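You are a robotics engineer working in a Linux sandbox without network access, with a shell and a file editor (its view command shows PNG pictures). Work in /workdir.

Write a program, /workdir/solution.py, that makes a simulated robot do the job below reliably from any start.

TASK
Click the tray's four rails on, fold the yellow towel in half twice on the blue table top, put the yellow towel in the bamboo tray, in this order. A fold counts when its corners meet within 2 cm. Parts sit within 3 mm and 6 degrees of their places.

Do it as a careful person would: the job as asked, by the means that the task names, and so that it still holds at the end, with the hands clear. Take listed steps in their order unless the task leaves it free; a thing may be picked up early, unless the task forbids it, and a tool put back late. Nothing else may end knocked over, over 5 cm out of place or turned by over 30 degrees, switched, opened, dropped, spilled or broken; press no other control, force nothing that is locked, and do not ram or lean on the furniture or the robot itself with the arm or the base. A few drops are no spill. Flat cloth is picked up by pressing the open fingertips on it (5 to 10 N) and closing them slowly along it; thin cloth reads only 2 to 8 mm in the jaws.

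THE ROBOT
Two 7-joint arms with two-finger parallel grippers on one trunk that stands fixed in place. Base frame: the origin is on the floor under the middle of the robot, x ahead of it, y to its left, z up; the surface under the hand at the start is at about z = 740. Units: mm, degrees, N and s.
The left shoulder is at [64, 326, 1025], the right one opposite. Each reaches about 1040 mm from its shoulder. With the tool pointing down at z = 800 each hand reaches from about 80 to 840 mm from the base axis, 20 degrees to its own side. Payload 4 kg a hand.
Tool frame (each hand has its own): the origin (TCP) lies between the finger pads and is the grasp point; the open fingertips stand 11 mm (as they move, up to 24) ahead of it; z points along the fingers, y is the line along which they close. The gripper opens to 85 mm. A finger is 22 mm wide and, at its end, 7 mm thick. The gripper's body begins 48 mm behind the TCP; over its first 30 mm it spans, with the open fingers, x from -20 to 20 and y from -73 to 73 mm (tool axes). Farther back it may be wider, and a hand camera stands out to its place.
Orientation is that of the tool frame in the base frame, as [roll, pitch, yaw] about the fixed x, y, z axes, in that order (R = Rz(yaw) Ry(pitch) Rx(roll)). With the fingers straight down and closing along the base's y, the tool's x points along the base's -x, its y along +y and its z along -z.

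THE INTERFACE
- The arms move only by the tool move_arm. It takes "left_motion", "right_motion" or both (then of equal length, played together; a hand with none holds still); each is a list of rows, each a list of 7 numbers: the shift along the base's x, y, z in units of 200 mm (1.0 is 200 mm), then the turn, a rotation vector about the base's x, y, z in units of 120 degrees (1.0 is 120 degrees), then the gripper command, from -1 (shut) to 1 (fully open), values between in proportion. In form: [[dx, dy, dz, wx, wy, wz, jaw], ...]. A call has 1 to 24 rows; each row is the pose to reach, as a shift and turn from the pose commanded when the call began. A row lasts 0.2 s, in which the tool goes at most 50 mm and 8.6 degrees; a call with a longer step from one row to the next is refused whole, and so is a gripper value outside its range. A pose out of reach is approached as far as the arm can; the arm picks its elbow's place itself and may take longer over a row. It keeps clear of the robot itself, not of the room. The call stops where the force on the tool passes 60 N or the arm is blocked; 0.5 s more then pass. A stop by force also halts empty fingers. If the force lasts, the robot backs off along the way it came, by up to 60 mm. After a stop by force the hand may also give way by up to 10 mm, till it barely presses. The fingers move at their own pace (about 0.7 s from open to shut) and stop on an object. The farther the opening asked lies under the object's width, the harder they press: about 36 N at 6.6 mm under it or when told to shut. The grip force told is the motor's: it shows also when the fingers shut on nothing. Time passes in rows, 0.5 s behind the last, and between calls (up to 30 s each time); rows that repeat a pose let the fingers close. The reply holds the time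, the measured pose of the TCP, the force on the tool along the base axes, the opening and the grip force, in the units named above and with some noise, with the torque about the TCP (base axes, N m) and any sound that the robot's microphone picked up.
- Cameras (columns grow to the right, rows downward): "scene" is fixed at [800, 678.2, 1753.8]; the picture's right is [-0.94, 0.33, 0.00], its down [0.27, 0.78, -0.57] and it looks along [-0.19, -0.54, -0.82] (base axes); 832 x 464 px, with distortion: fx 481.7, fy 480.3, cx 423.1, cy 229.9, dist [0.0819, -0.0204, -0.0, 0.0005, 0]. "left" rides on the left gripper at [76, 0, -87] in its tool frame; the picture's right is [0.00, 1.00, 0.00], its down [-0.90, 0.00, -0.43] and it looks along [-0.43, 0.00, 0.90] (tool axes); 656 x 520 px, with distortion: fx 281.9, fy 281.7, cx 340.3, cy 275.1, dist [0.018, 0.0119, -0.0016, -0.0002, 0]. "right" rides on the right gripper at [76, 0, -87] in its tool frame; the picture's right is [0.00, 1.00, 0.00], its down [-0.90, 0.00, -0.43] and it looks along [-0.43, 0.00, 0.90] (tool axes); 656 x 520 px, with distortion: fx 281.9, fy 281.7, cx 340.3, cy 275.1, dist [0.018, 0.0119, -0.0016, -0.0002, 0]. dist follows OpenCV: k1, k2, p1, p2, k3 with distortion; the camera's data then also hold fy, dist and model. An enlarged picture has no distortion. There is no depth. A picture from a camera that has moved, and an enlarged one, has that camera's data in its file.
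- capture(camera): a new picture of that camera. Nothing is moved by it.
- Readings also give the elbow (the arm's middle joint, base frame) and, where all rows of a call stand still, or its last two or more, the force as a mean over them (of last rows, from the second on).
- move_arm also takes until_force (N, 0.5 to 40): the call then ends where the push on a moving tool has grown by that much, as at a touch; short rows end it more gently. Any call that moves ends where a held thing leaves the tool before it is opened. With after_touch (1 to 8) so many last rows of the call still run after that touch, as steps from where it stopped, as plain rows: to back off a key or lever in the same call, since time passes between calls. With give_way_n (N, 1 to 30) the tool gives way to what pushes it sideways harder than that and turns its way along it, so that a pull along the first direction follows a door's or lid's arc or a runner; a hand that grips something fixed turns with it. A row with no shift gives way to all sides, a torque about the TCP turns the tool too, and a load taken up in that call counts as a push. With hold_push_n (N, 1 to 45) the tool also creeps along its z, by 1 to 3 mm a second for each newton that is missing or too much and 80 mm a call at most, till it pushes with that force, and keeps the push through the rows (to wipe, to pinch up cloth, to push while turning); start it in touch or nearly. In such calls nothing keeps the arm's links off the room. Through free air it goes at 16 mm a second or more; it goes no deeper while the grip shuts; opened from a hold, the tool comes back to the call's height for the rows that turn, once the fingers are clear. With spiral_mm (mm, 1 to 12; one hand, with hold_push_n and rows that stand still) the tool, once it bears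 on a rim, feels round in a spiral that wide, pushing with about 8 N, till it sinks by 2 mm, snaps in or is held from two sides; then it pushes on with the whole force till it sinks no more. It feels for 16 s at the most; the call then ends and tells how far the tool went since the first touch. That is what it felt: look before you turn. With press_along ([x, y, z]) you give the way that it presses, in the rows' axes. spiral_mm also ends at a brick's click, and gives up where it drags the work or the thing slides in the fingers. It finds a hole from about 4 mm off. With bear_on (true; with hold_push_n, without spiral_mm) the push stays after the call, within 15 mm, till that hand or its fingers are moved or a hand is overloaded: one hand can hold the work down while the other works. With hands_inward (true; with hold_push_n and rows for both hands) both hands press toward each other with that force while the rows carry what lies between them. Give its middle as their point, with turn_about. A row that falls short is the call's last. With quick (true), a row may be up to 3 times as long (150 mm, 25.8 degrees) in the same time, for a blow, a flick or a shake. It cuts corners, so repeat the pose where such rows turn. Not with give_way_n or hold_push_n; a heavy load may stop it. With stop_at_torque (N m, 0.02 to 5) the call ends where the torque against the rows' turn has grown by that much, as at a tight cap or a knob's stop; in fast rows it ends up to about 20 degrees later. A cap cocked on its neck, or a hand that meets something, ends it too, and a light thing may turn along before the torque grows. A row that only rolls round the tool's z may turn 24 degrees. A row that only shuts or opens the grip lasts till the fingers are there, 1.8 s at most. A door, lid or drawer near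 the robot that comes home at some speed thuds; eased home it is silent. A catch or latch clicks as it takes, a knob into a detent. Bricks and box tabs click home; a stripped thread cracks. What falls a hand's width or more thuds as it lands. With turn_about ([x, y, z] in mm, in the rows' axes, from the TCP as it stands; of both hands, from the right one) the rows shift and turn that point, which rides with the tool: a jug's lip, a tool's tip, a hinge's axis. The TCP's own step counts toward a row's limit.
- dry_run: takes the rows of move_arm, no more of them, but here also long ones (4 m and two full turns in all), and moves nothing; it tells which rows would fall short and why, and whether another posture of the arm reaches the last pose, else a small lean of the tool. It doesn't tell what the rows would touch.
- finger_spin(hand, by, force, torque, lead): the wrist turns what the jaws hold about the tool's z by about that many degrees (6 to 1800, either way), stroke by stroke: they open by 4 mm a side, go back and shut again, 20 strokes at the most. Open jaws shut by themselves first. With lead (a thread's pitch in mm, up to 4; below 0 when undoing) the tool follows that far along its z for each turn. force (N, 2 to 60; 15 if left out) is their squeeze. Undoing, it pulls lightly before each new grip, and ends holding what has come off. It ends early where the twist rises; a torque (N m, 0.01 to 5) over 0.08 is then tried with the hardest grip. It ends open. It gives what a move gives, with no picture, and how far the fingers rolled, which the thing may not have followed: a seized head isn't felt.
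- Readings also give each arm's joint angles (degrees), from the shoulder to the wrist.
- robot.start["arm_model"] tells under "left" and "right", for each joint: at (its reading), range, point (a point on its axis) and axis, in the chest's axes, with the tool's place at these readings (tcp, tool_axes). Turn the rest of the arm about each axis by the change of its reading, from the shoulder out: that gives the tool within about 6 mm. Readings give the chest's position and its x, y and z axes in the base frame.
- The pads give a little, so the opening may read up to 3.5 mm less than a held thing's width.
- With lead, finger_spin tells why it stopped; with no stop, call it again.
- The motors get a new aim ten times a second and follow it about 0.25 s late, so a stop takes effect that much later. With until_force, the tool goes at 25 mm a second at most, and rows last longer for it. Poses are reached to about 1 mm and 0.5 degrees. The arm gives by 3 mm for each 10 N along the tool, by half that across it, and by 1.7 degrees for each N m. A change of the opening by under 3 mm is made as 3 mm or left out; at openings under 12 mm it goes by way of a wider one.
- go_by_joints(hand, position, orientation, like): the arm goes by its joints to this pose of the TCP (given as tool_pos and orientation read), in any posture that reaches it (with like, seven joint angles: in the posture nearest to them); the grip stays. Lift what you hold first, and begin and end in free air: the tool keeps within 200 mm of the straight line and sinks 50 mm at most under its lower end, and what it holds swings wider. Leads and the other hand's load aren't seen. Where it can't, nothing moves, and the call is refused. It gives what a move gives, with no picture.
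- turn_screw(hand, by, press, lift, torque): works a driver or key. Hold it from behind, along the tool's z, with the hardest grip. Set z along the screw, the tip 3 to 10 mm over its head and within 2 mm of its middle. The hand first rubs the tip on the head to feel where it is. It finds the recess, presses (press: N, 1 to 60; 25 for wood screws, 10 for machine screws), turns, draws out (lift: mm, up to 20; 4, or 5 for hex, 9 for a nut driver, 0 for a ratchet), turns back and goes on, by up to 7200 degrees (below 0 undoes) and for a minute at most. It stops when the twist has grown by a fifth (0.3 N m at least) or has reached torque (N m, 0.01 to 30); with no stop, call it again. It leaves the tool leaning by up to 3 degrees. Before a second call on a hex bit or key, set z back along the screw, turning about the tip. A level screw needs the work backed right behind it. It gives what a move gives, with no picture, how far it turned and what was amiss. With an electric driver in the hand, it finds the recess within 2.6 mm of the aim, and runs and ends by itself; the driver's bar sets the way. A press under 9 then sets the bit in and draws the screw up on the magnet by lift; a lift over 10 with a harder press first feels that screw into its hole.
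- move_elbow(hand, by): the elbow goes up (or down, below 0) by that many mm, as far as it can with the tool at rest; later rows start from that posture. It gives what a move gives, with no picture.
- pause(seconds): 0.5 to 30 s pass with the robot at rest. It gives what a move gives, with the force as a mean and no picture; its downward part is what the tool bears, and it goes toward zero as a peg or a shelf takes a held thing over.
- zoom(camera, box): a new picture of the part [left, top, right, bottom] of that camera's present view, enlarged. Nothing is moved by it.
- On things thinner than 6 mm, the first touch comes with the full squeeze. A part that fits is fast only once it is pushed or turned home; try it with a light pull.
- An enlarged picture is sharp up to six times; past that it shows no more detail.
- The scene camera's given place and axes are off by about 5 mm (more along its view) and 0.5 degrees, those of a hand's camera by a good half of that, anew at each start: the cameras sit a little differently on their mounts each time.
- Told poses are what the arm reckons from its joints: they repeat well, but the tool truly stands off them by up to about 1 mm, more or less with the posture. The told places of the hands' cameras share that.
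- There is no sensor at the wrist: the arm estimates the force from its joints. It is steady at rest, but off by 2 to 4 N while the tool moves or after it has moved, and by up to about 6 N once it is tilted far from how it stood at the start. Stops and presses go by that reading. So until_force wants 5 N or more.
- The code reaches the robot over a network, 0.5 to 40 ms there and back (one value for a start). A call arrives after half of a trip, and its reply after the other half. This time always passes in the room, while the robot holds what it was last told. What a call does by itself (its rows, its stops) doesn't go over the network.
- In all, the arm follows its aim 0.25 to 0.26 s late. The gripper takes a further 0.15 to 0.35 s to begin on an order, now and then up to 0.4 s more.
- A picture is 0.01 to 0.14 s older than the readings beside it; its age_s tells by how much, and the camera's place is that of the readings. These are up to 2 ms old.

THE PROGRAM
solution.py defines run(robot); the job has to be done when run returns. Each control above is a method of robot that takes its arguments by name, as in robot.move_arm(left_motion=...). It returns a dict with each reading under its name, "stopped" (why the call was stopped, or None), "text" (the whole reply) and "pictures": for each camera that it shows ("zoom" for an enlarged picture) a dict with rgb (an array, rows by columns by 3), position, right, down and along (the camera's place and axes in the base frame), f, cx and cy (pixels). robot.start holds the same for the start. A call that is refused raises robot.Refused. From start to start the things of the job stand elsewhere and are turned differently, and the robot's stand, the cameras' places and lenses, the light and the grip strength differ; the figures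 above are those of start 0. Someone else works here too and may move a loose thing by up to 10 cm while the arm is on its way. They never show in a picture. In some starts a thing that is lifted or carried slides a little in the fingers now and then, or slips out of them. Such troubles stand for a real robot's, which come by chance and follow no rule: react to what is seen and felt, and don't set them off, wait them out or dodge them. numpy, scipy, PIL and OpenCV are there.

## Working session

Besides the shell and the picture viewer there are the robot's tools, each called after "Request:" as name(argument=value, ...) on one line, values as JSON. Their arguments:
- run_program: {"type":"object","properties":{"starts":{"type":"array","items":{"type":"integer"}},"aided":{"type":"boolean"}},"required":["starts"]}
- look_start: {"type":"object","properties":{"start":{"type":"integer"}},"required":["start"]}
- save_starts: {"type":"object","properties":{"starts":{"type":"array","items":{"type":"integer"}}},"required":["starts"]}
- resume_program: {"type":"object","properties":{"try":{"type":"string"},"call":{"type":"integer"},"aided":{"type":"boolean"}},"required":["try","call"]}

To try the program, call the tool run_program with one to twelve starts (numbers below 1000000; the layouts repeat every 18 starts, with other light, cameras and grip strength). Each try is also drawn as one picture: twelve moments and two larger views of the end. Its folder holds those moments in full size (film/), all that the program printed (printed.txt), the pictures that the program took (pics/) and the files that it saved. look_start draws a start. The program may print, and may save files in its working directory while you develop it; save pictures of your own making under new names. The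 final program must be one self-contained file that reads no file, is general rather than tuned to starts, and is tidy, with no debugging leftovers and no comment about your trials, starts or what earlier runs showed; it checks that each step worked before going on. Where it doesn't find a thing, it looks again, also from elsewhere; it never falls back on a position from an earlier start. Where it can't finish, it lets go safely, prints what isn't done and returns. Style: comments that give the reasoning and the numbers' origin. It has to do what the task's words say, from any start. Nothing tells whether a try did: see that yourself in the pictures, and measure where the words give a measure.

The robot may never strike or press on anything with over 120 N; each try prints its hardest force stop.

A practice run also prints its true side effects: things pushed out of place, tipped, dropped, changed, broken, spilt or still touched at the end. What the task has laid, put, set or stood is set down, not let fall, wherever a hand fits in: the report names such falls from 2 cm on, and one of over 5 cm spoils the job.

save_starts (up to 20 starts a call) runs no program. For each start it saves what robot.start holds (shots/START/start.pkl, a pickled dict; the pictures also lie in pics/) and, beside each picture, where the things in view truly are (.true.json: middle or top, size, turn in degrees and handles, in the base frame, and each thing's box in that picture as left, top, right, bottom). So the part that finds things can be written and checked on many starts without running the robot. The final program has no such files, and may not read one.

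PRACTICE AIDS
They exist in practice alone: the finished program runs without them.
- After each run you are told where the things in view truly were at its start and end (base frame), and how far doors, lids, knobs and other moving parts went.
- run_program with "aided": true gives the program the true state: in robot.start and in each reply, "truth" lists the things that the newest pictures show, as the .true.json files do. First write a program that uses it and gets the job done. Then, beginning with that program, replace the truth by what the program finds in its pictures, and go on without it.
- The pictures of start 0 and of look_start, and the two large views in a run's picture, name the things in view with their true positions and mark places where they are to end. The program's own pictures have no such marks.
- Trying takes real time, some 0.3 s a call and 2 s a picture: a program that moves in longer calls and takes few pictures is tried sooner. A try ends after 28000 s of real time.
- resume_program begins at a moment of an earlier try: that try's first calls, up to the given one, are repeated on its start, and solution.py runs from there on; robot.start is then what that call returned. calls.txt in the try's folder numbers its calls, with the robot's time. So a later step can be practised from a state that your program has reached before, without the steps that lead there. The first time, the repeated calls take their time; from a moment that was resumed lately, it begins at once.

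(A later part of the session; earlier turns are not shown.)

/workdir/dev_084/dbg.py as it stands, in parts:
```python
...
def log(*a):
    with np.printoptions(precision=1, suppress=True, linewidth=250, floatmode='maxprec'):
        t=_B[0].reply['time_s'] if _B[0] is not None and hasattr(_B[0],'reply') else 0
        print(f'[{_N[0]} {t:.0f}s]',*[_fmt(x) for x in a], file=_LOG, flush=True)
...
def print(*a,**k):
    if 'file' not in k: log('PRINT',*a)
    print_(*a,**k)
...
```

View /workdir/pics/m.png

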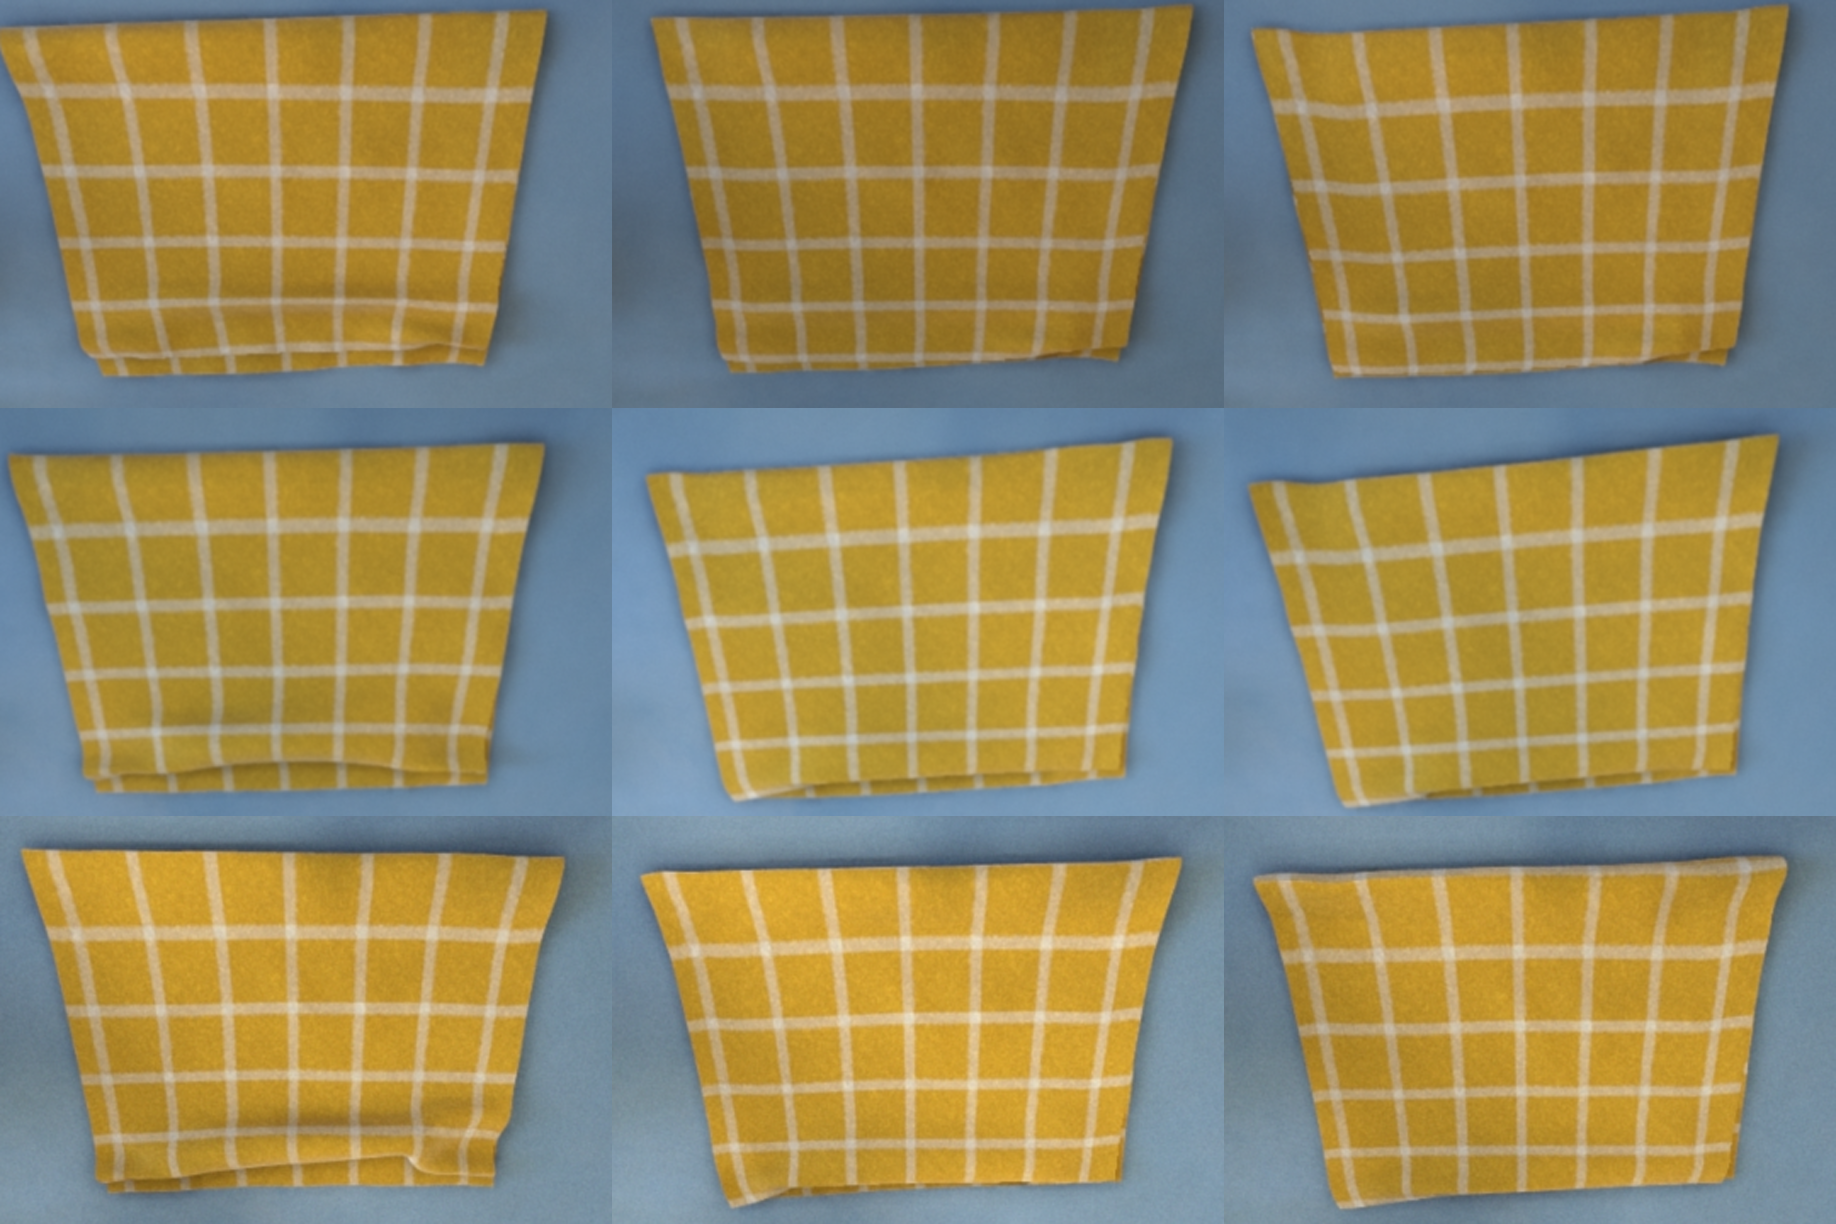

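```bash
cd /workdir; cat > /tmp/z.py <<'E'
import re,sys,glob,json,numpy as np
C=lambda l:np.array(json.loads(re.search(r'\[\[.*?\]\]',l).group(0)),float)
for run in ('084','085'):
 for d in sorted(glob.glob(f'/workdir/runs/{run}_*')):
    L=open(d+'/log.txt').read().split('\n'); cs=[]; ls=[]; tops=[]
    for i,l in enumerate(L):
        if 'TRIAL (' in l: held=C(L[i+1])[:,2]
        if 'FOLD1' in l:
            c=C(L[i-1]); o=np.argsort(c[:,1]); order=[*sorted(o[:2],key=lambda k:held[k]),*sorted(o[2:],key=lambda k:held[k])]
        if 'FOLD1' in l or 'IRON1' in l:
            cs.append(C(L[i-1])[order][:,0]); ls.append([float(x) for x in re.findall(r'\d+\.\d*',l.split('1 [')[1])[:4]]); tops.append(int(L[i-1][-3:])-740)
    cs=np.array(cs[:3]); ls=np.array(ls[:3]); cr=lambda b,t,k:np.minimum(cs[:,b],cs[:,t])+ls[:,k]
    f=lambda v:' '.join('%4d'%x for x in np.round(v))
    print(d[-3:],'R: dPb',f(np.diff(cs[:,0])),' t-b',f(cs[:,1]-cs[:,0]),' len',f(ls[:,3]),'| L: dPb',f(np.diff(cs[:,2])),' t-b',f(cs[:,3]-cs[:,2]),' len',f(ls[:,1]),'top',f(tops[:3]))
E
python3 /tmp/z.py
```

```text
191 R: dPb  -16   -2  t-b   10   -3   -2  len  226  221  225 | L: dPb   -2   -2  t-b   23   11    9  len  231  227  224 top   25   19   13
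192 R: dPb   -1   -1  t-b    6   -4   -5  len  226  229  230 | L: dPb   -1   -2  t-b   15   12   10  len  231  227  226 top   18   13   12
193 R: dPb    0   -1  t-b   15    7    6  len  225  227  227 | L: dPb   -3   -1  t-b   13    6    3  len  229  228  223 top   24   13   12
194 R: dPb    1   -6  t-b   37   31   30  len  226  228  226 | L: dPb   -2   -3  t-b   20    5    2  len  228  227  226 top   27   17   18
195 R: dPb   -1    0  t-b    9   -1   -2  len  228  225  228 | L: dPb   -2   -1  t-b   14   16   14  len  230  229  224 top   18   16   12
196 R: dPb    0    0  t-b   15   -1   -2  len  226  227  228 | L: dPb    1   -6  t-b   15    6    4  len  228  223  222 top   20   10   10
197 R: dPb   -4   -1  t-b    7    2    2  len  226  225  227 | L: dPb   -1   -2  t-b   15    7    5  len  228  228  226 top   15   12   11
198 R: dPb    2    0  t-b    3   -1   -1  len  226  227  227 | L: dPb    0   -1  t-b   13   12   11  len  229  227  227 top   15   12   11
199 R: dPb  -13   -1  t-b    5   -2   -1  len  226  228  227 | L: dPb  -15   -5  t-b   11    4    3  len  229  226  225 top   14    9    8
200 R: dPb    0    1  t-b   38   21   20  len  216  219  218 | L: dPb   -4   -2  t-b   11    0    1  len  227  221  227 top   33   18   18
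201 R: dPb   -6   -1  t-b    3  -22  -24  len  221  228  232 | L: dPb   -4   -1  t-b   14    2    0  len  229  224  225 top   26   17   17
202 R: dPb    3    3  t-b   30   26   27  len  225  224  224 | L: dPb   -4   -3  t-b   14   11   11  len  225  226  225 top   23   18   18
203 R: dPb    3   -4  t-b   15   25   29  len  227  221  225 | L: dPb   -1   -2  t-b   17   12    6  len  231  232  227 top   19   17   17
204 R: dPb   -1   -2  t-b   10    6    5  len  226  228  229 | L: dPb   -4  -10  t-b    9    5   -1  len  228  224  222 top   14   12    9
205 R: dPb    1   -4  t-b   13   -1   -1  len  230  227  230 | L: dPb   -4   -9  t-b   20    6    3  len  228  227  223 top   19   10    7
206 R: dPb    2   -1  t-b   -2   -7   -9  len  226  226  228 | L: dPb   -3    1  t-b   15   12    6  len  228  229  225 top   16   14   16
207 R: dPb    1   -2  t-b    5    0   -1  len  225  226  227 | L: dPb    2   -3  t-b   15    9    6  len  228  224  224 top   14   12   10
208 R: dPb    0   -1  t-b    0   -2   -2  len  226  226  227 | L: dPb    0   -1  t-b   17    9    7  len  229  229  228 top   14   11   10
209 R: dPb   -1   -7  t-b   18   -2   -3  len  223  226  229 | L: dPb   -4  -11  t-b    5    2   -2  len  229  224  224 top   24   10   11
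210 R: dPb    2   -3  t-b   10    0   -1  len  228  226  228 | L: dPb   -1   -4  t-b   12    6    4  len  226  227  225 top   18   10   10
211 R: dPb    2   -5  t-b   10   18   13  len  219  213  214 | L: dPb  -10   -2  t-b    9   -3  -14  len  228  224  225 top   32   17   17
212 R: dPb    0   -2  t-b    7    2    3  len  224  225  226 | L: dPb   -3   -1  t-b   11   -2   -2  len  227  228  229 top   31   18   12
213 R: dPb    2   -4  t-b   14   24   22  len  226  224  223 | L: dPb   -9  -11  t-b   12   -2   -5  len  226  224  224 top   25   17   17
214 R: dPb    0   -1  t-b   23    4    2  len  226  226  225 | L: dPb   -2    0  t-b   20    8    6  len  228  227  225 top   19   13   11
```

```bash
cd /workdir; for s in 071_start100 071_start104 071_start106 071_start107 071_start108 071_start110 071_start96 071_start98 071_start99 072_start112 072_start116 072_start119 072_start120 072_start124 073_start131 073_start136 073_start137 073_start138; do echo $s $(grep -a "TRIAL (" runs/$s/log.txt | tail -1 | cut -d' ' -f4- | cut -c1-50) $(grep -a -B1 "FOLD1\|IRON1" runs/$s/log.txt | grep -v "^--" | sed -E 's/.*\) [0-9.]+ ([0-9]+)$/top\1/; s/.*(FOLD1|IRON1) (\[[^]]*\]).*/\2/' | head -4); done; grep -n "crease1\|short1" dev_073/foldwork.py | cut -c1-200; grep -n "COMMON *=" runs/072_start112/solution.py runs/073_start131/solution.py | cut -c1-200;  grep -n "_S *=" runs/072_start112/solution.py | cut -c1-300
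```

```text
071_start100 (0.88 -1.50) crease (-3.00 2.00) top758 [315.6 229.1 334.8 225.4]
071_start104 (0.88 -6.50) crease (-3.00 -3.00) top759 [325.4 228.1 322.5 221.8]
071_start106 (0.89 3.50) crease (-1.00 3.00) top754 [321.3 228.6 323.9 225.2]
071_start107 (0.90 0.00) crease (2.00 2.00) top758 [325. 232.4 330.1 216. ]
071_start108 (0.93 -4.00) crease (3.00 3.00) top756 [324.2 224.5 326.2 228.5]
071_start110 (0.85 0.00) crease (-2.00 2.00) top765 [324.7 227.6 320.2 217.9]
071_start96 (0.89 -5.00) crease (0.00 0.00) top759 [325.4 231.2 332.5 219.6]
071_start98 (0.89 -4.00) crease (-3.00 1.00) top757 [325. 228.9 326.2 225.6]
071_start99 (0.91 -2.50) crease (-3.00 -2.00) top757 [321. 227.1 325.3 224.6]
072_start112 (0.82 -6.00) crease (-2.50 -3.50) top758 [322.7 224.3 315.6 226.8]
072_start116 (0.90 0.00) crease (2.50 -2.50) top759 [320.6 227.7 329.4 225.8]
072_start119 (0.83 -1.50) crease (-4.50 -5.50) top759 [321.4 224.6 322.5 223.2]
072_start120 (0.88 -7.50) crease (-0.50 -1.50) top764 [325.5 223.8 313.1 227.7]
072_start124 (0.86 -10.0) crease (-1.50 -1.50) top760 [324. 230.3 323. 224.4]
073_start131 (0.90 0.00) crease (1.50 -2.50) top759 [322. 232.5 326.6 213. ] top759 [316.9 229.7 328.9 217.9]
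073_start136 (0.87 -5.00) crease (-2.50 2.50) top758 [319.4 229.3 324.9 221.8] top755 [317.3 227.1 321.8 227.2]
073_start137 (0.83 5.50) crease (-0.50 0.50) top758 [320.8 226. 327.1 220.9] top758 [320.2 225.7 322.2 228.1]
073_start138 (0.87 -7.50) crease (-1.50 -1.50) top755 [324.9 226. 317.1 228.7] top750 [322. 227.4 315.1 228.2]
10:P = dict(short1={'left': 9.0, 'right': 9.0}, shear=6.0, z1=35.0, inset=20.0, taut1=0.9, crease1={'left': 226.5, 'right': 226.5}, tries=3, tol=3.0, gain=2.0,
213:        errors = {h: length - P['crease1'][h] for h, length in fold.lower_lengths().items()}
220:    release(bench, holds, fold.set_down(P['short1'], {h: P['z1'] for h in HANDS}), -ahead)
runs/072_start112/solution.py:1760:COMMON=dict(until=500,probe=1)
runs/073_start131/solution.py:1805:COMMON=dict(until=500,iron1=1,sdeep=54.,slean=4.)
1761:_S=[dict(sdeep=54.,slean=7.),dict(slean=9.,sin={'left':26.,'right':38.}),dict(sdeep=50.,slean=7.,sin={'left':22.,'right':48.})]
```

```bash
cd /workdir; ls; ls dev; wc -l dev/{lib,tray,rails,railwork,towel,towelwork,foldwork,main}.py; cat dev/b.sh; cat dev/hooks.py
```

```text
dev
dev_071
dev_073
dev_074
dev_076
dev_077
dev_084
pics
runs
shots
solution.py
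start0
an1.py
an10.py
an11.py
an12.py
an13.py
an2.py
an3.py
an4.py
an5.py
an6.py
an7.py
an8.py
an9.py
b.sh
chk.py
crop.py
cx.py
d24.py
dbg.py
ds.py
e1.py
e2.py
e3.py
e4.py
ed.py
ex.py
foldwork.py
force.py
hooks.py
ik.py
layouts.pkl
ld.py
lib.py
m1.py
m2.py
m3.py
main.py
mont.py
off.py
offl.py
old
ortho.py
pic.py
q.sh
queue
r1.py
r2.py
r3.py
rails.py
railwork.py
rows.py
s.sh
sp.sh
sum.sh
t1.py
t10.py
t11.py
t2.py
t3.py
t4.py
t5.py
t6.py
t7.py
t8.py
t9.py
t_inhand.py
t_inhand2.py
t_rails.py
t_roll.py
t_roll2.py
towel.py
towelwork.py
tray.py
v.sh
var.py
x1.py
x2.py
x3.py
x4.py
x5.py
x6.py
x7.py
x8.py
x9.py
xq.py
zi.py
  410 dev/lib.py
   91 dev/tray.py
  154 dev/rails.py
  372 dev/railwork.py
  103 dev/towel.py
  230 dev/towelwork.py
  324 dev/foldwork.py
   81 dev/main.py
 1765 total
#!/bin/sh
cd /workdir/dev; F=""; for f in lib tray rails railwork towel towelwork foldwork main; do [ -f $f.py ] && F="$F $f.py"; done
cat $F dbg.py "$@" > ../solution.py; python3 -m py_compile ../solution.py && rm -rf ../__pycache__; python3 chk.py; date


def keep(A):
    _pickle.dump({k:v for k,v in vars(A).items() if k not in('robot','reply','overview')},open(f'state{_N[0]}.pkl','wb'))
def boot(robot,state=None,n='',hl=0,hr=0):
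    A=Bench(robot)
    if state:
        d=_pickle.load(open(f'/workdir/runs/{state}/state{n}.pkl','rb')); q=d.pop('q'); vars(A).update(d)
        hl,hr=q['left'][3],q['right'][3]
    for h,hd in zip(HANDS,(hl,hr)):
        A.q[h][3]=hd+wrap(A.q[h][3]-hd); A.q[h][6]=A.width(h) if A.width(h)>14 else 0
    return A
def tc(tag=''):
    t=truth('towel')
    if not t: log(tag,'towel unseen'); return None
    t=t[0]; c=np.array(t['own_corners']); D=np.linalg.norm(c[:,None]-c,axis=2).round().astype(int)
    log(tag,str(c.astype(int).tolist()).replace(', ',','),[D[0,1],D[1,2],D[2,3],D[3,0],D[0,2],D[1,3]],t['lies_open'],int(t['top_z']))
    return c
def draw(C,size=330):
    v=C.view; L=grid(C.middle,180,(size*.8,size),742,1.4); im=np.clip(v.sample(L,np.exp(v.log)-12),0,255).astype(np.uint8).copy()
    px=lambda p:tuple(int(x) for x in ((L[0,0,:2]-p)/1.4)[::-1])
    for k in np.flatnonzero(C.pointed): cv2.putText(im,f'{C.pointed[k]:.1f}',px(C.outline[k]),0,.4,(255,255,255),1)
    for t in truth('towel'):
        for i,c in enumerate(t['own_corners']): cv2.circle(im,px(np.array(c[:2])),3,(255,0,0),1)
    if C.shape(0).faults.max()<30: cv2.polylines(im,[np.array([px(p) for p in C.shape(0).corners])],True,(0,255,255),1)
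    cv2.putText(im,f'{C.area:.2f}',(4,34),0,.45,(255,255,255),1)
    cv2.imwrite(f'c{_N[0]:03d}.png',im[...,::-1])
_see=see_towel; _C=[None]
def see_towel(A,*a):
    C=_see(A,*a); draw(C); keep(A); tc(f'see {C.area:.2f}'); _C[0]=C; return C
trace('unroll',after=lambda r,b,c,s,k:['side',k,s.faults,s.lengths])
trace('free_corner',after=lambda r,b,c,s:[s.faults,s.lengths])
def dbg_entry(e): log('   entry',e)
_fmt0=_fmt
def _fmt(x): return '' if isinstance(x,Cloth) else _fmt0(x)
def show(A,tag):
    if 'truth' not in A.robot.start: return log(tag,'w',A.width('left'),A.width('right'))
    A.robot.capture(camera='scene'); t=truth('towel'); c=np.array(t[0]['own_corners']) if t else np.zeros((4,3))
    D=np.linalg.norm(c[:,None]-c,axis=2).round().astype(int)
    log(tag,str((c-[0,0,740]).round().astype(int).tolist()).replace(', ',','),[D[0,1],D[1,2],D[2,3],D[3,0],D[0,2],D[1,3]],'w',A.width('left'),A.width('right'),'tips',str([(tip_of(A.q[h])-[0,0,740]).round().astype(int).tolist() for h in HANDS]).replace(', ',','),'top',t and int(t[0]['top_z']-740)); return c
def dbg_corners(A,C): log('   corners',list(C.values()))
def dbg_seen(A,g,s): log('   guess',g,'seen',s); show(A,'  under')
def dbg_mark(A,t,pics=1):
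    if t!='slid': show(A,'  '+t)
    if t=='entered': A.robot.capture(camera='right')
def dbg_trial(A,p,L): log('TRIAL',p,'crease',L); show(A,'  at C')
def dbg_fold(A,C,folds,smoothed):
    S=C.shape(SLANT if folds==2 else 0)
    log('FOLD2' if folds==2 else 'IRON1' if smoothed else 'FOLD1',S.lengths,S.faults,S.skew,'misfit',misfit(S,TWICE) if folds==2 else misfit(S,ONCE,[1,2,1,2]))
def dbg_stowed(A,C):
    S=C.shape(0); log('STOWED',S.lengths,S.faults,S.corners.mean(0),A.tray,'gap',tray_gap(A,C.outline).max())
_carry=carry
def carry(b,st,step=18.):
    _carry(b,st,step)
    if len(st)>1: show(b,'  carried')
_pe=pinch_edge
def pinch_edge(b,*a,**k):
    r=_pe(b,*a,**k); show(b,'  pinched'); log('   corners',list(r.values())); return r
_sp=spread
_NS=[0]
def spread(A):
    _NS[0]+=1
    if _NS[0]>2 or (_NS[0]>1 and _C[0].area<0.7): raise Stuck('dev: no respread')
    r=_sp(A); S=_C[0].shape(0); log('SPREAD',S.lengths,S.faults,S.skew); return r
_cr=click_rails_on
def click_rails_on(A): _cr(A); log('RAILS DONE',0,{}); keep(A)
_run=run
def run(robot):
    try: _run(robot)
    except Exception: log('FAILED',_tb.format_exc()[-700:]); raise
```

```bash
cd /workdir; cat dev/foldwork.py dev/main.py
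```

```text
# ---------------------------------------------------------------- holding the towel by an edge

# How a hand holds an edge: its fingertips lie depth behind that edge and inset within the side edge.
# turn is its heading less that of the line from the right hand to the left; lean is how it lets go.
Hold = namedtuple("Hold", "depth inset turn lean")
PINCH = 42.0            # so much cloth buckles up between the jaws; less is too stiff
BITE, NIP = 26.0, 18.0  # a corner held flat: the fingertips' depth, and their inset
SLANT = 65.0            # the held edge's heading in the second fold, at which the leaning right hand stays in reach


def find_corner(bench, view, guess, outward):
    """The corner of the cloth, within 50 mm of guess, that points in that direction."""
    level = grid(guess, angle(outward), (70, 50), TABLE_Z + 2, 1.0)
    reddish = (view.sample(level, view.red) > 0.22) & view.shows(level) & (bench.inside(level) > 3)
    labels, count = ndimage.label(ndimage.binary_opening(reddish, disc(1)))
    # Seen at a flat angle against the window the dye is pale, but still yellower than bamboo.
    dye = np.bincount(labels[view.sample(level, view.yellow - view.red) > 0.24], minlength=count + 2)[1:]
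    points = level[labels == 1 + dye.argmax()][:, :2]
    reach = (points - guess) @ unit(outward)
    if dye.max() < 200 or reach.max() > 66:
        raise Mishap("a corner of the towel is not where it should be")
    # The middle of the outermost 4 mm of a right-angled corner lies 3 mm behind its point.
    return points[reach > reach.max() - 4].mean(0) + 3 * unit(outward)


def find_crease(view, guess, ahead):
    """How far beyond guess the cloth ends in that direction."""
    level = grid(guess, angle(ahead), (60, 15), TABLE_Z + 6, 1.0)
    # Counted from outside, for glare on the cloth can pass for the top.
    return 61 - float(np.median(((view.sample(level, view.red) > 0.22) & view.shows(level))[::-1].argmax(0)))


def find_gap(view, corner, along, span):
    """How far from the corner an edge that is held up beyond span has risen 18 mm off the top."""
    line = grid(corner + along * span / 2, angle(along), (span / 2, 0), TABLE_Z + 18, 1.0)
    return np.flatnonzero(ndimage.binary_opening(view.sample(line, view.red).ravel() > 0.18, np.ones(4))).max(initial=0)


def pinch_edge(bench, holds, corners, heading, inward, depth=PINCH, force=12, thickness=0.0):
    """One finger pins the cloth, the other stands just off its edge and sweeps that up against the first.
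    The jaws lean so that the outer finger keeps to the top, on thick cloth ever more as they shut."""
    def astride(hand, corner, opening):
        lean = max(2.5, angle((max(opening, 8) + 7, thickness)))        # a finger is 7 mm thick
        tip = at(corner + depth * inward - SIDE[hand] * holds[hand].inset * way(heading), TABLE_Z + 8)
        return finger_pose(reaching(hand, tip, heading + holds[hand].turn, lean * inward, opening), -inward)

    span = depth + 12
    hover(bench, {h: astride(h, corners[h], span) for h in holds}, 70)
    seen = {h: find_corner(bench, bench.look(h), corners[h], SIDE[h] * way(heading) - inward) for h in holds}
    if max(dist(seen[h], corners[h]) for h in holds) > 25:
        raise Mishap("the towel has been moved")
    first = {h: astride(h, seen[h], span) for h in holds}
    bench.move(**first)
    bench.move(**{h: bench.q[h] for h in holds}, rest=6, hold_push_n=force)
    sweep = {h: [changed(astride(h, seen[h], w), shift=bench.q[h][:3] - first[h][:3]) for w in np.linspace(span - 4, 0, 11)]
             for h in holds}
    try:
        bench.move(**sweep, rest=2, hold_push_n=force)
    except Mishap:      # cloth that springs off a finger as it buckles up counts as lost, and ends the call
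        bench.move(**{h: changed(sweep[h][-1], at(sweep[h][-1], bench.q[h][2])) for h in holds}, rest=5, hold_push_n=force)
    if min(bench.width(h) for h in holds) < 0.7:
        raise Mishap("the fingers missed the cloth")
    return seen


def scoop(bench, corner, heading, inward, leeway):
    """The right hand goes under the edge beside the left, which holds it up, runs along it and takes the
    corner flat between the pads. A pinch there would curl the corner and shift its layers. Returns where
    it lay, or None with the hand withdrawn."""
    def jaws(far, depth, opening, rise=0.0):
        # At 58 degrees the open knuckles just clear the top; the lower finger is 7 mm thick.
        tip = at(corner + far * along + depth * inward, TABLE_Z + 7 + rise)
        return finger_pose(tip_pose(tip, heading - 180, 58 * inward, opening), inward)

    along = way(heading)
    span = (tip_of(bench.q["left"])[:2] - corner) @ along
    high = 150 * (bench.q["right"][2] > 850)
    bench.move(right=[jaws(span - 90, -35, 70, high), jaws(span - 90, -20, 70)])
    view = bench.look("right")
    seen = find_corner(bench, view, corner + 15 * along, -along - inward)
    dbg_seen(bench, corner, seen)
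    # A clean lift draws the corner 10 to 20 mm along; more shows that the edge has curled down.
    if (seen - corner) @ along > 24 * leeway:
        return None
    # Go in just where the edge hangs clear: any nearer to the left hand, the upper finger meets the upper layer.
    entry = np.clip(find_gap(view, corner, along, span - 35) + 6, span - 100, span - 55)
    dbg_entry(span - entry)
    bench.move(right=jaws(entry, -20, 85))
    bench.move(right=jaws(entry, 34 + 8 * ramp(entry - span, -85, -60), 85), step=8)
    dbg_mark(bench, "entered")
    # The lift has swung the corner outward, by 8 mm as a rule; the finger pushes half of that back.
    corner = seen - inward * ((seen - corner) @ inward - 8) / 2
    bench.move(right=jaws(NIP, BITE, 50), step=8)
    bench.move(right=[jaws(NIP, BITE, w) for w in (40, 30, 22, 14, 6, 0)], rest=2)
    dbg_mark(bench, "scooped", 0)
    if abs(bench.width("right") - 2.35) < 0.3 * leeway ** 3:       # two layers, laid flat
        return corner
    bench.move(right=[jaws(NIP, BITE, 40), jaws(NIP, -40, 40)], step=10)
    return None


def take_side(bench, corner, crease, inward, holds, leeway):
    """Take a side of the folded towel: the left hand pinches it near the crease, where the layers can't
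    shift, and lifts it; the right hand scoops the loose end. leeway, from 1 up, loosens the checks."""
    along, pinch = unit(crease - corner), {"left": holds["left"]}
    crease = pinch_edge(bench, pinch, {"left": crease - 8 * along}, angle(along), inward, force=20, thickness=2.5)["left"]
    down = bench.q["left"].copy()
    carry(bench, [{"left": changed(down, lean=2.5 * inward, shift=at(-8 * along, 70))}], 12)
    held = scoop(bench, corner, angle(along), inward, leeway)
    if held is None:
        down = changed(down, lean=2.5 * inward, shift=8 * UP)
        bench.move(left=down, step=12)
        release(bench, pinch, {"left": down}, -inward)
        raise Mishap("the fingers did not get the corner flat")
    return {"left": crease, "right": held}


def holding(holds, corners, heading, ahead, place, share=1.0):
    """The hands in the upright planes that run ahead from these corners. place(hand) tells how far and
    how high; share is the part of its last lean that a hand has by then."""
    station = {}
    for hand, hold in holds.items():
        far, high = place(hand)
        spot = corners[hand] - SIDE[hand] * hold.inset * way(heading) + far * ahead
        station[hand] = reaching(hand, at(spot, TABLE_Z + high), heading + hold.turn, share * hold.lean * ahead, 0)
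    return station


def ends(middle, heading, width):
    return {h: middle + SIDE[h] * way(heading) * width / 2 for h in HANDS}


def hang_up(bench, holds, corners, heading, inward, goal, turn, height, least=0.35):
    """Peel the cloth off the top by its held edge, and swing it round until that edge stands so high
    over the goal with that heading. The hands keep their distance."""
    sense = np.sign(inward @ across(way(heading)))
    start = (corners["left"] + corners["right"]) / 2
    width = dist(*(tip_of(bench.q[h]) for h in HANDS)) + sum(hold.inset for hold in holds.values())
    stations = []
    for done, rise in ((0.0, 0.12), (0.3, 0.4), (0.6, 0.7), (0.85, 1.0), (1.0, 1.0)):
        turned = heading + done * (turn - heading)
        middle = start + done * (goal - start) + inward * (35 + 0.35 * height * rise) * (1 - done)
        stations.append(holding(holds, ends(middle, turned, width), turned, sense * across(way(turned)),
                                lambda h: (0.0, rise * (height - holds[h].depth)), 1 - (1 - least) * (0.15 + 0.85 * done)))
    carry(bench, stations, 20)
    bench.move(**stations[-1], rest=8)      # till it has stopped swinging
    return ends(goal, turn, width)


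def release(bench, holds, poses, outward, wide=44.0):
    """Open so that the held edge springs flat, with the finger still that could drag it. A hand that
    has a finger under the cloth draws it out before it rises."""
    under = {h: holds[h].lean > 0 for h in holds}
    opened = {h: [finger_pose(changed(poses[h], opening=w), -outward if under[h] else outward)
                  for w in np.linspace(12, 24 if under[h] else wide, 4)] for h in holds}
    bench.move(**opened)
    dbg_mark(bench, "open")
    away = {h: [-(30 + 20 * (holds[h].lean > 45)) * axes(poses[h])[:, 2] * [1, 1, holds[h].lean < 45] + z * UP if under[h]
                else (z + 30) * UP for z in (0, 50)] for h in holds}
    bench.move(**{h: [reaching(h, tip_of(q[-1]) + shift, q[-1][3], q[-1][4:6], q[-1][6]) for shift in away[h]]
                  for h, q in opened.items()}, step=10)
    dbg_mark(bench, "off")


# ---------------------------------------------------------------- folding

class Fold:
    """Lay the lower part of the hanging cloth ahead from about these corners, and the upper part back
    on it. Turning an edge over would leave the held part tucked under; this way it keeps its face up."""

    def __init__(self, bench, holds, corners, heading, length, width):
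        self.bench, self.holds, self.corners, self.heading, self.width = bench, holds, corners, heading, width
        self.ahead = across(way(heading)) * (1 if heading < 80 else -1)
        self.shift = {h: 0.0 for h in HANDS}
        self.crease = length / 2 - 3       # the bend itself takes 6 mm
        self.top = {h: self.crease - holds[h].depth for h in HANDS}      # from there to the fingertips

    def go(self, place, share, step=15):
        corners = {h: self.corners[h] + self.shift[h] * way(self.heading) for h in HANDS}
        station = holding(self.holds, corners, self.heading, self.ahead, lambda h: place(h, self.top[h]), share)
        carry(self.bench, [station], step)
        return station

    def touch_down(self, brush, share):
        """The lower edge meets the top at a flat angle, so that it trails instead of stubbing. A corner that
        stubs all the same leaves a pleat: it lies 40 mm askew (20 are usual), or draws the edge together
        by 10 mm and more (5 are usual). Then begin anew, and be less choosy each time."""
        hung = self.corners
        for attempt in range(6):
            if attempt:
                self.corners = hung
                self.bench.move(**self.go(lambda h, top: (-brush, self.crease + top + 40), 0.35), rest=8)
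            self.go(lambda h, top: (40 - brush, self.crease + top + 8), 0.35)
            self.go(lambda h, top: (80, self.crease + top - 19), 0.35)
            self.lay_lower()
            try:
                edge = self.find_corners(share)
            except Mishap:
                continue
            if abs(edge @ self.ahead) < 27 + 4 * attempt and self.width - edge @ way(self.heading) < 8 + 1.5 * attempt ** 2:
                return
        raise Mishap("the towel does not lie down smoothly")

    def lay_lower(self):
        """Going 45 mm beyond the crease draws the lower part taut."""
        self.go(lambda h, top: (self.crease + 45, top), 0.3)
        self.go(lambda h, top: (self.crease + 5, top - 2), 0.3)

    def find_corners(self, share):
        """Each hand goes by its own camera, whose error cancels between taking a corner and laying it.
        The hands keep their distance, though; the right takes that share of what the two then differ by.
        Returns the lower edge as it was seen."""
        side = way(self.heading)
        seen = {h: find_corner(self.bench, self.bench.look(h), self.corners[h], SIDE[h] * side - self.ahead) for h in HANDS}
        dbg_corners(self.bench, seen)
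        edge = seen["left"] - seen["right"]
        excess = side * ((self.corners["left"] - self.corners["right"] - edge) @ side)
        self.corners = {"left": seen["left"] + (1 - share) * excess, "right": seen["right"] - share * excess}
        return edge

    def lay_upper(self, taut):
        """The crease rolls back while the upper part is drawn taut, and stays once that lies on the lower."""
        self.go(lambda h, top: (self.crease, 0) + taut * top * way(128), 0.6, 12)
        self.go(lambda h, top: (self.crease - 0.73 * top, 0.3 * top), 0.9, 12)

    def lower_lengths(self):
        inset = {h: -SIDE[h] * 35 * way(self.heading) for h in HANDS}
        return {h: self.crease + find_crease(self.bench.look(h), self.corners[h] + self.crease * self.ahead + inset[h], self.ahead)
                for h in HANDS}

    def set_down(self, short, high):
        return self.go(lambda h, top: (self.crease - top + short[h], high[h]), 1.0, 12)


def first_fold(bench, left, right):
    """Take the hem between these corners, and leave the towel with both hems toward the robot."""
    heading = angle(left - right)
    inward = -across(way(heading))
    holds = {h: Hold(PINCH - 4, 20.0, 0.0, 0.0) for h in HANDS}
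    corners = pinch_edge(bench, holds, {"left": left, "right": right}, heading, inward)
    # The right hand needs 160 mm beside the tray for the second fold.
    middle, ahead = np.array([near_x(bench) + 35, free_y(bench, TOWEL[1] + 130, 60) + 65]), way(0)
    bench.towel = middle + ahead * TOWEL[0] / 4
    corners = hang_up(bench, holds, corners, heading, inward, middle - 40 * ahead, 90, TOWEL[0] + 30)
    fold = Fold(bench, holds, {h: corners[h] + 40 * ahead for h in HANDS}, 90, *TOWEL)
    fold.touch_down(40, 0.5)
    # The crease must lie half the length from the lower corners; on the right it rolls back a little
    # more later. A tauter upper part rolls it back, and 2 mm of sideways pull turn it by 1 mm.
    lower, taut, shift = {"left": TOWEL[0] / 2 - 3.5, "right": TOWEL[0] / 2 + 1}, 0.90, -5.0
    for attempt in range(7):
        if attempt:
            fold.go(lambda h, top: (fold.crease - 0.45 * top, 0.7 * top), 0.6)
            fold.shift = {h: 0.0 for h in HANDS}
            fold.lay_lower()
            fold.find_corners(0.5)
        fold.shift = {h: shift for h in HANDS}
        fold.lay_upper(taut)
        errors = {h: length - lower[h] for h, length in fold.lower_lengths().items()}
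        dbg_trial(bench, (taut, shift), list(errors.values()))
        if max(map(abs, errors.values())) <= 2.5 + attempt / 2:
            break
        taut = np.clip(taut + (errors["left"] + errors["right"]) / 2 / fold.top["left"], 0.75, 1.0)
        shift = np.clip(shift - (errors["left"] - errors["right"]) / 2, -20, 20)
    # Set down short, the hem springs out flat as it is let go; laid to its full length it would curl under.
    # The right corner tends to stub even so, and is tipped outward. The upper layer goes 4 mm to the left,
    # since it has the longer way round the second crease.
    holds["right"] = holds["right"]._replace(lean=-20.0)
    fold.shift = {h: 4.0 for h in HANDS}
    release(bench, holds, fold.set_down({"left": 16, "right": 19}, {h: 35 for h in HANDS}), -ahead)


def second_fold(bench, shape, leeway):
    """Take the right side, and leave the towel with its corners away from the robot."""
    corner, crease = shape.side(3)
    heading = angle(crease - corner)
    inward, ahead = across(way(heading)), across(way(SLANT))
    holds = {"left": Hold(36.0, 26.0, 0.0, -5.0), "right": Hold(BITE, NIP + 7, -180.0, 58.0)}
    corners = take_side(bench, corner, crease, inward, holds, leeway)
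    middle = np.array([near_x(bench) + 210, free_y(bench, 480, 30)])
    bench.towel = middle + ahead * TOWEL[1] / 4
    corners = hang_up(bench, holds, corners, heading, inward, middle - 90 * ahead, SLANT, TOWEL[1] + 30)
    fold = Fold(bench, holds, {h: corners[h] + 90 * ahead for h in HANDS}, SLANT, TOWEL[1], TOWEL[0] / 2)
    fold.touch_down(90, 0.0)
    fold.shift = {"left": 5.0, "right": 3.0}
    fold.lay_upper(0.9)
    dbg_trial(bench, 0.9, list(fold.lower_lengths().values()))
    # The finger that is drawn out from under the corner takes it 6 mm along.
    release(bench, holds, fold.set_down({"left": 0, "right": 6}, {"left": 10, "right": 14}), -ahead)


def smooth(bench, cloth, shape):
    """The upper layer was laid slack. Stroke it out along both sides while the crease is held down, and
    then along its hem. The lower layer lies taut already, and stays."""
    far_right, far_left, near_left, near_right = shape.corners
    hem = unit(near_left - near_right)
    for crease, corner, inward in ((far_left, near_left, -22 * hem), (far_right, near_right, 22 * hem)):
        out = unit(corner - crease)
        slide(bench, cloth, [[crease + inward + 26 * out] * 2, [corner + inward - back * out for back in (40, 10)]], 6)
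    slide(bench, cloth, [[corner - 20 * out - side * inset * hem for inset in (26, 18)]
                         for corner, side in ((near_left, 1), (near_right, -1))], 6)


def stow(bench, shape):
    """Carry the twice folded towel by its crease, where the layers can't shift, and draw it in over the
    tray's far rail. Let down on its end it would buckle; this way it trails and comes to lie flat."""
    left, right = shape.side(1)
    heading, turn = angle(left - right), 90 + wrap(bench.tray[2] - 90, 180)
    inward, ahead = -across(way(heading)), -across(way(turn))
    holds = {"left": Hold(54.0, 23.0, 0.0, -12.0), "right": Hold(54.0, 30.0, 0.0, -12.0)}      # the loose edges lie right
    # Four layers need a deeper pinch to buckle up, and a firmer one lest they slide under the finger.
    corners = pinch_edge(bench, holds, {"left": left, "right": right}, heading, inward, 58.0, 28, 3.5)
    corners = hang_up(bench, holds, corners, heading, inward, shape.corners.mean(0), turn, 270)
    corners = ends(bench.tray[:2], turn, dist(*corners.values()))
    # 120 mm hang from the fingers, which go round the rail's top (106 ahead, 52 high) at about 90 mm. They sink
    # below it only as the end slips off: propped up steeply, its upper half would topple back.
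    for far, high, share in ((167, 225, 0), (162, 161, 0), (118, 136, 0), (72, 119, 0.2), (40, 91, 0.4), (15, 66, 0.7),
                             (-5, 42, 1), (-26, 20, 1)):
        down = holding(holds, corners, turn, ahead, lambda h: (far, high), share)
        carry(bench, [down], 15)
    dbg_mark(bench, "down", 0)
    release(bench, holds, down, -ahead, 50)
    bench.towel = bench.tray[:2]


# ---------------------------------------------------------------- the job

ONCE = np.array([317.0, 224.0, 316.0, 224.0])       # the sides of the outline of a true first fold
TWICE = np.array([158.0, 234.0, 166.0, 226.0])      # and of a true second fold


def misfit(shape, sides, weights=1.0):
    """By about how much the corners of a fold miss each other, as far as its outline tells."""
    return max((np.abs(shape.lengths - sides) * weights).max(), shape.faults.max())


def fold_towel(bench):
    """Look how the towel lies, do the step that follows from that, and look again."""
    folds, smoothed, tries = 0, 0, 0
    for _ in range(16):
        try:
            if not folds:
                if tray_box(bench.tray)[:, 1].max() > -225:     # the open towel needs the middle of the top
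                    locate_tray(bench)
                    drag_tray(bench, np.array([min(bench.tray[0], 600), -345, bench.tray[2] - wrap(bench.tray[2], 180)]))
                first_fold(bench, *spread(bench))
                folds, smoothed = 1, 0
            cloth = see_towel(bench, 360)
            shape = cloth.shape(0)
            dbg_fold(bench, cloth, folds, smoothed)
            # A layer that falls short lengthens the outline by only half as much.
            missed = misfit(shape, ONCE, [1, 2, 1, 2])
            if folds == 2 and misfit(cloth.shape(SLANT), TWICE) < 30:
                return
            if missed > 45:
                folds = 0
            elif smoothed < 2:
                smoothed += 1
                smooth(bench, cloth, shape)
            else:
                folds, smoothed, tries = 2, 1, tries + 1
                second_fold(bench, shape, max(1.0, tries / 2))
        except Mishap as mishap:
            print("Trying again, because", mishap)
            let_go(bench)
    raise Stuck("its corners would not meet")


def put_in_tray(bench):
    """The tray is first drawn to where both hands reach across it."""
    place = (max(bench.table[0] - 184, 450), -290)
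    for _ in range(4):
        try:
            locate_tray(bench)
            drag_tray(bench, np.array([*place, bench.tray[2] + wrap(90 - bench.tray[2], 180)]))
            stow(bench, see_towel(bench, 300).shape(80))
        except Mishap as mishap:
            print("Trying again, because", mishap)
            let_go(bench)
        cloth = see_towel(bench, 300)
        dbg_stowed(bench, cloth)
        gaps = tray_gap(bench, cloth.outline)
        if gaps.max() < 5:
            return
        if gaps.min() < 1:      # a pinch would meet the rails
            raise Stuck("the towel hangs over a rail")
    raise Stuck("the towel could not be carried")


def run(robot):
    bench = Bench(robot)
    steps = [("click the four rails on", click_rails_on), ("fold the towel twice", fold_towel),
             ("put the towel in the tray", put_in_tray)]
    try:
        survey(bench)
        while steps:
            steps[0][1](bench)
            del steps[0]
        print("The rails are on, and the folded towel lies in the tray.")
    except (Mishap, Stuck) as trouble:
        print(f"Stopped, because {trouble}. Not done:", "; ".join(name for name, _ in steps))
        with suppress(Mishap):
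            empty_hands(bench)
        let_go(bench)
```

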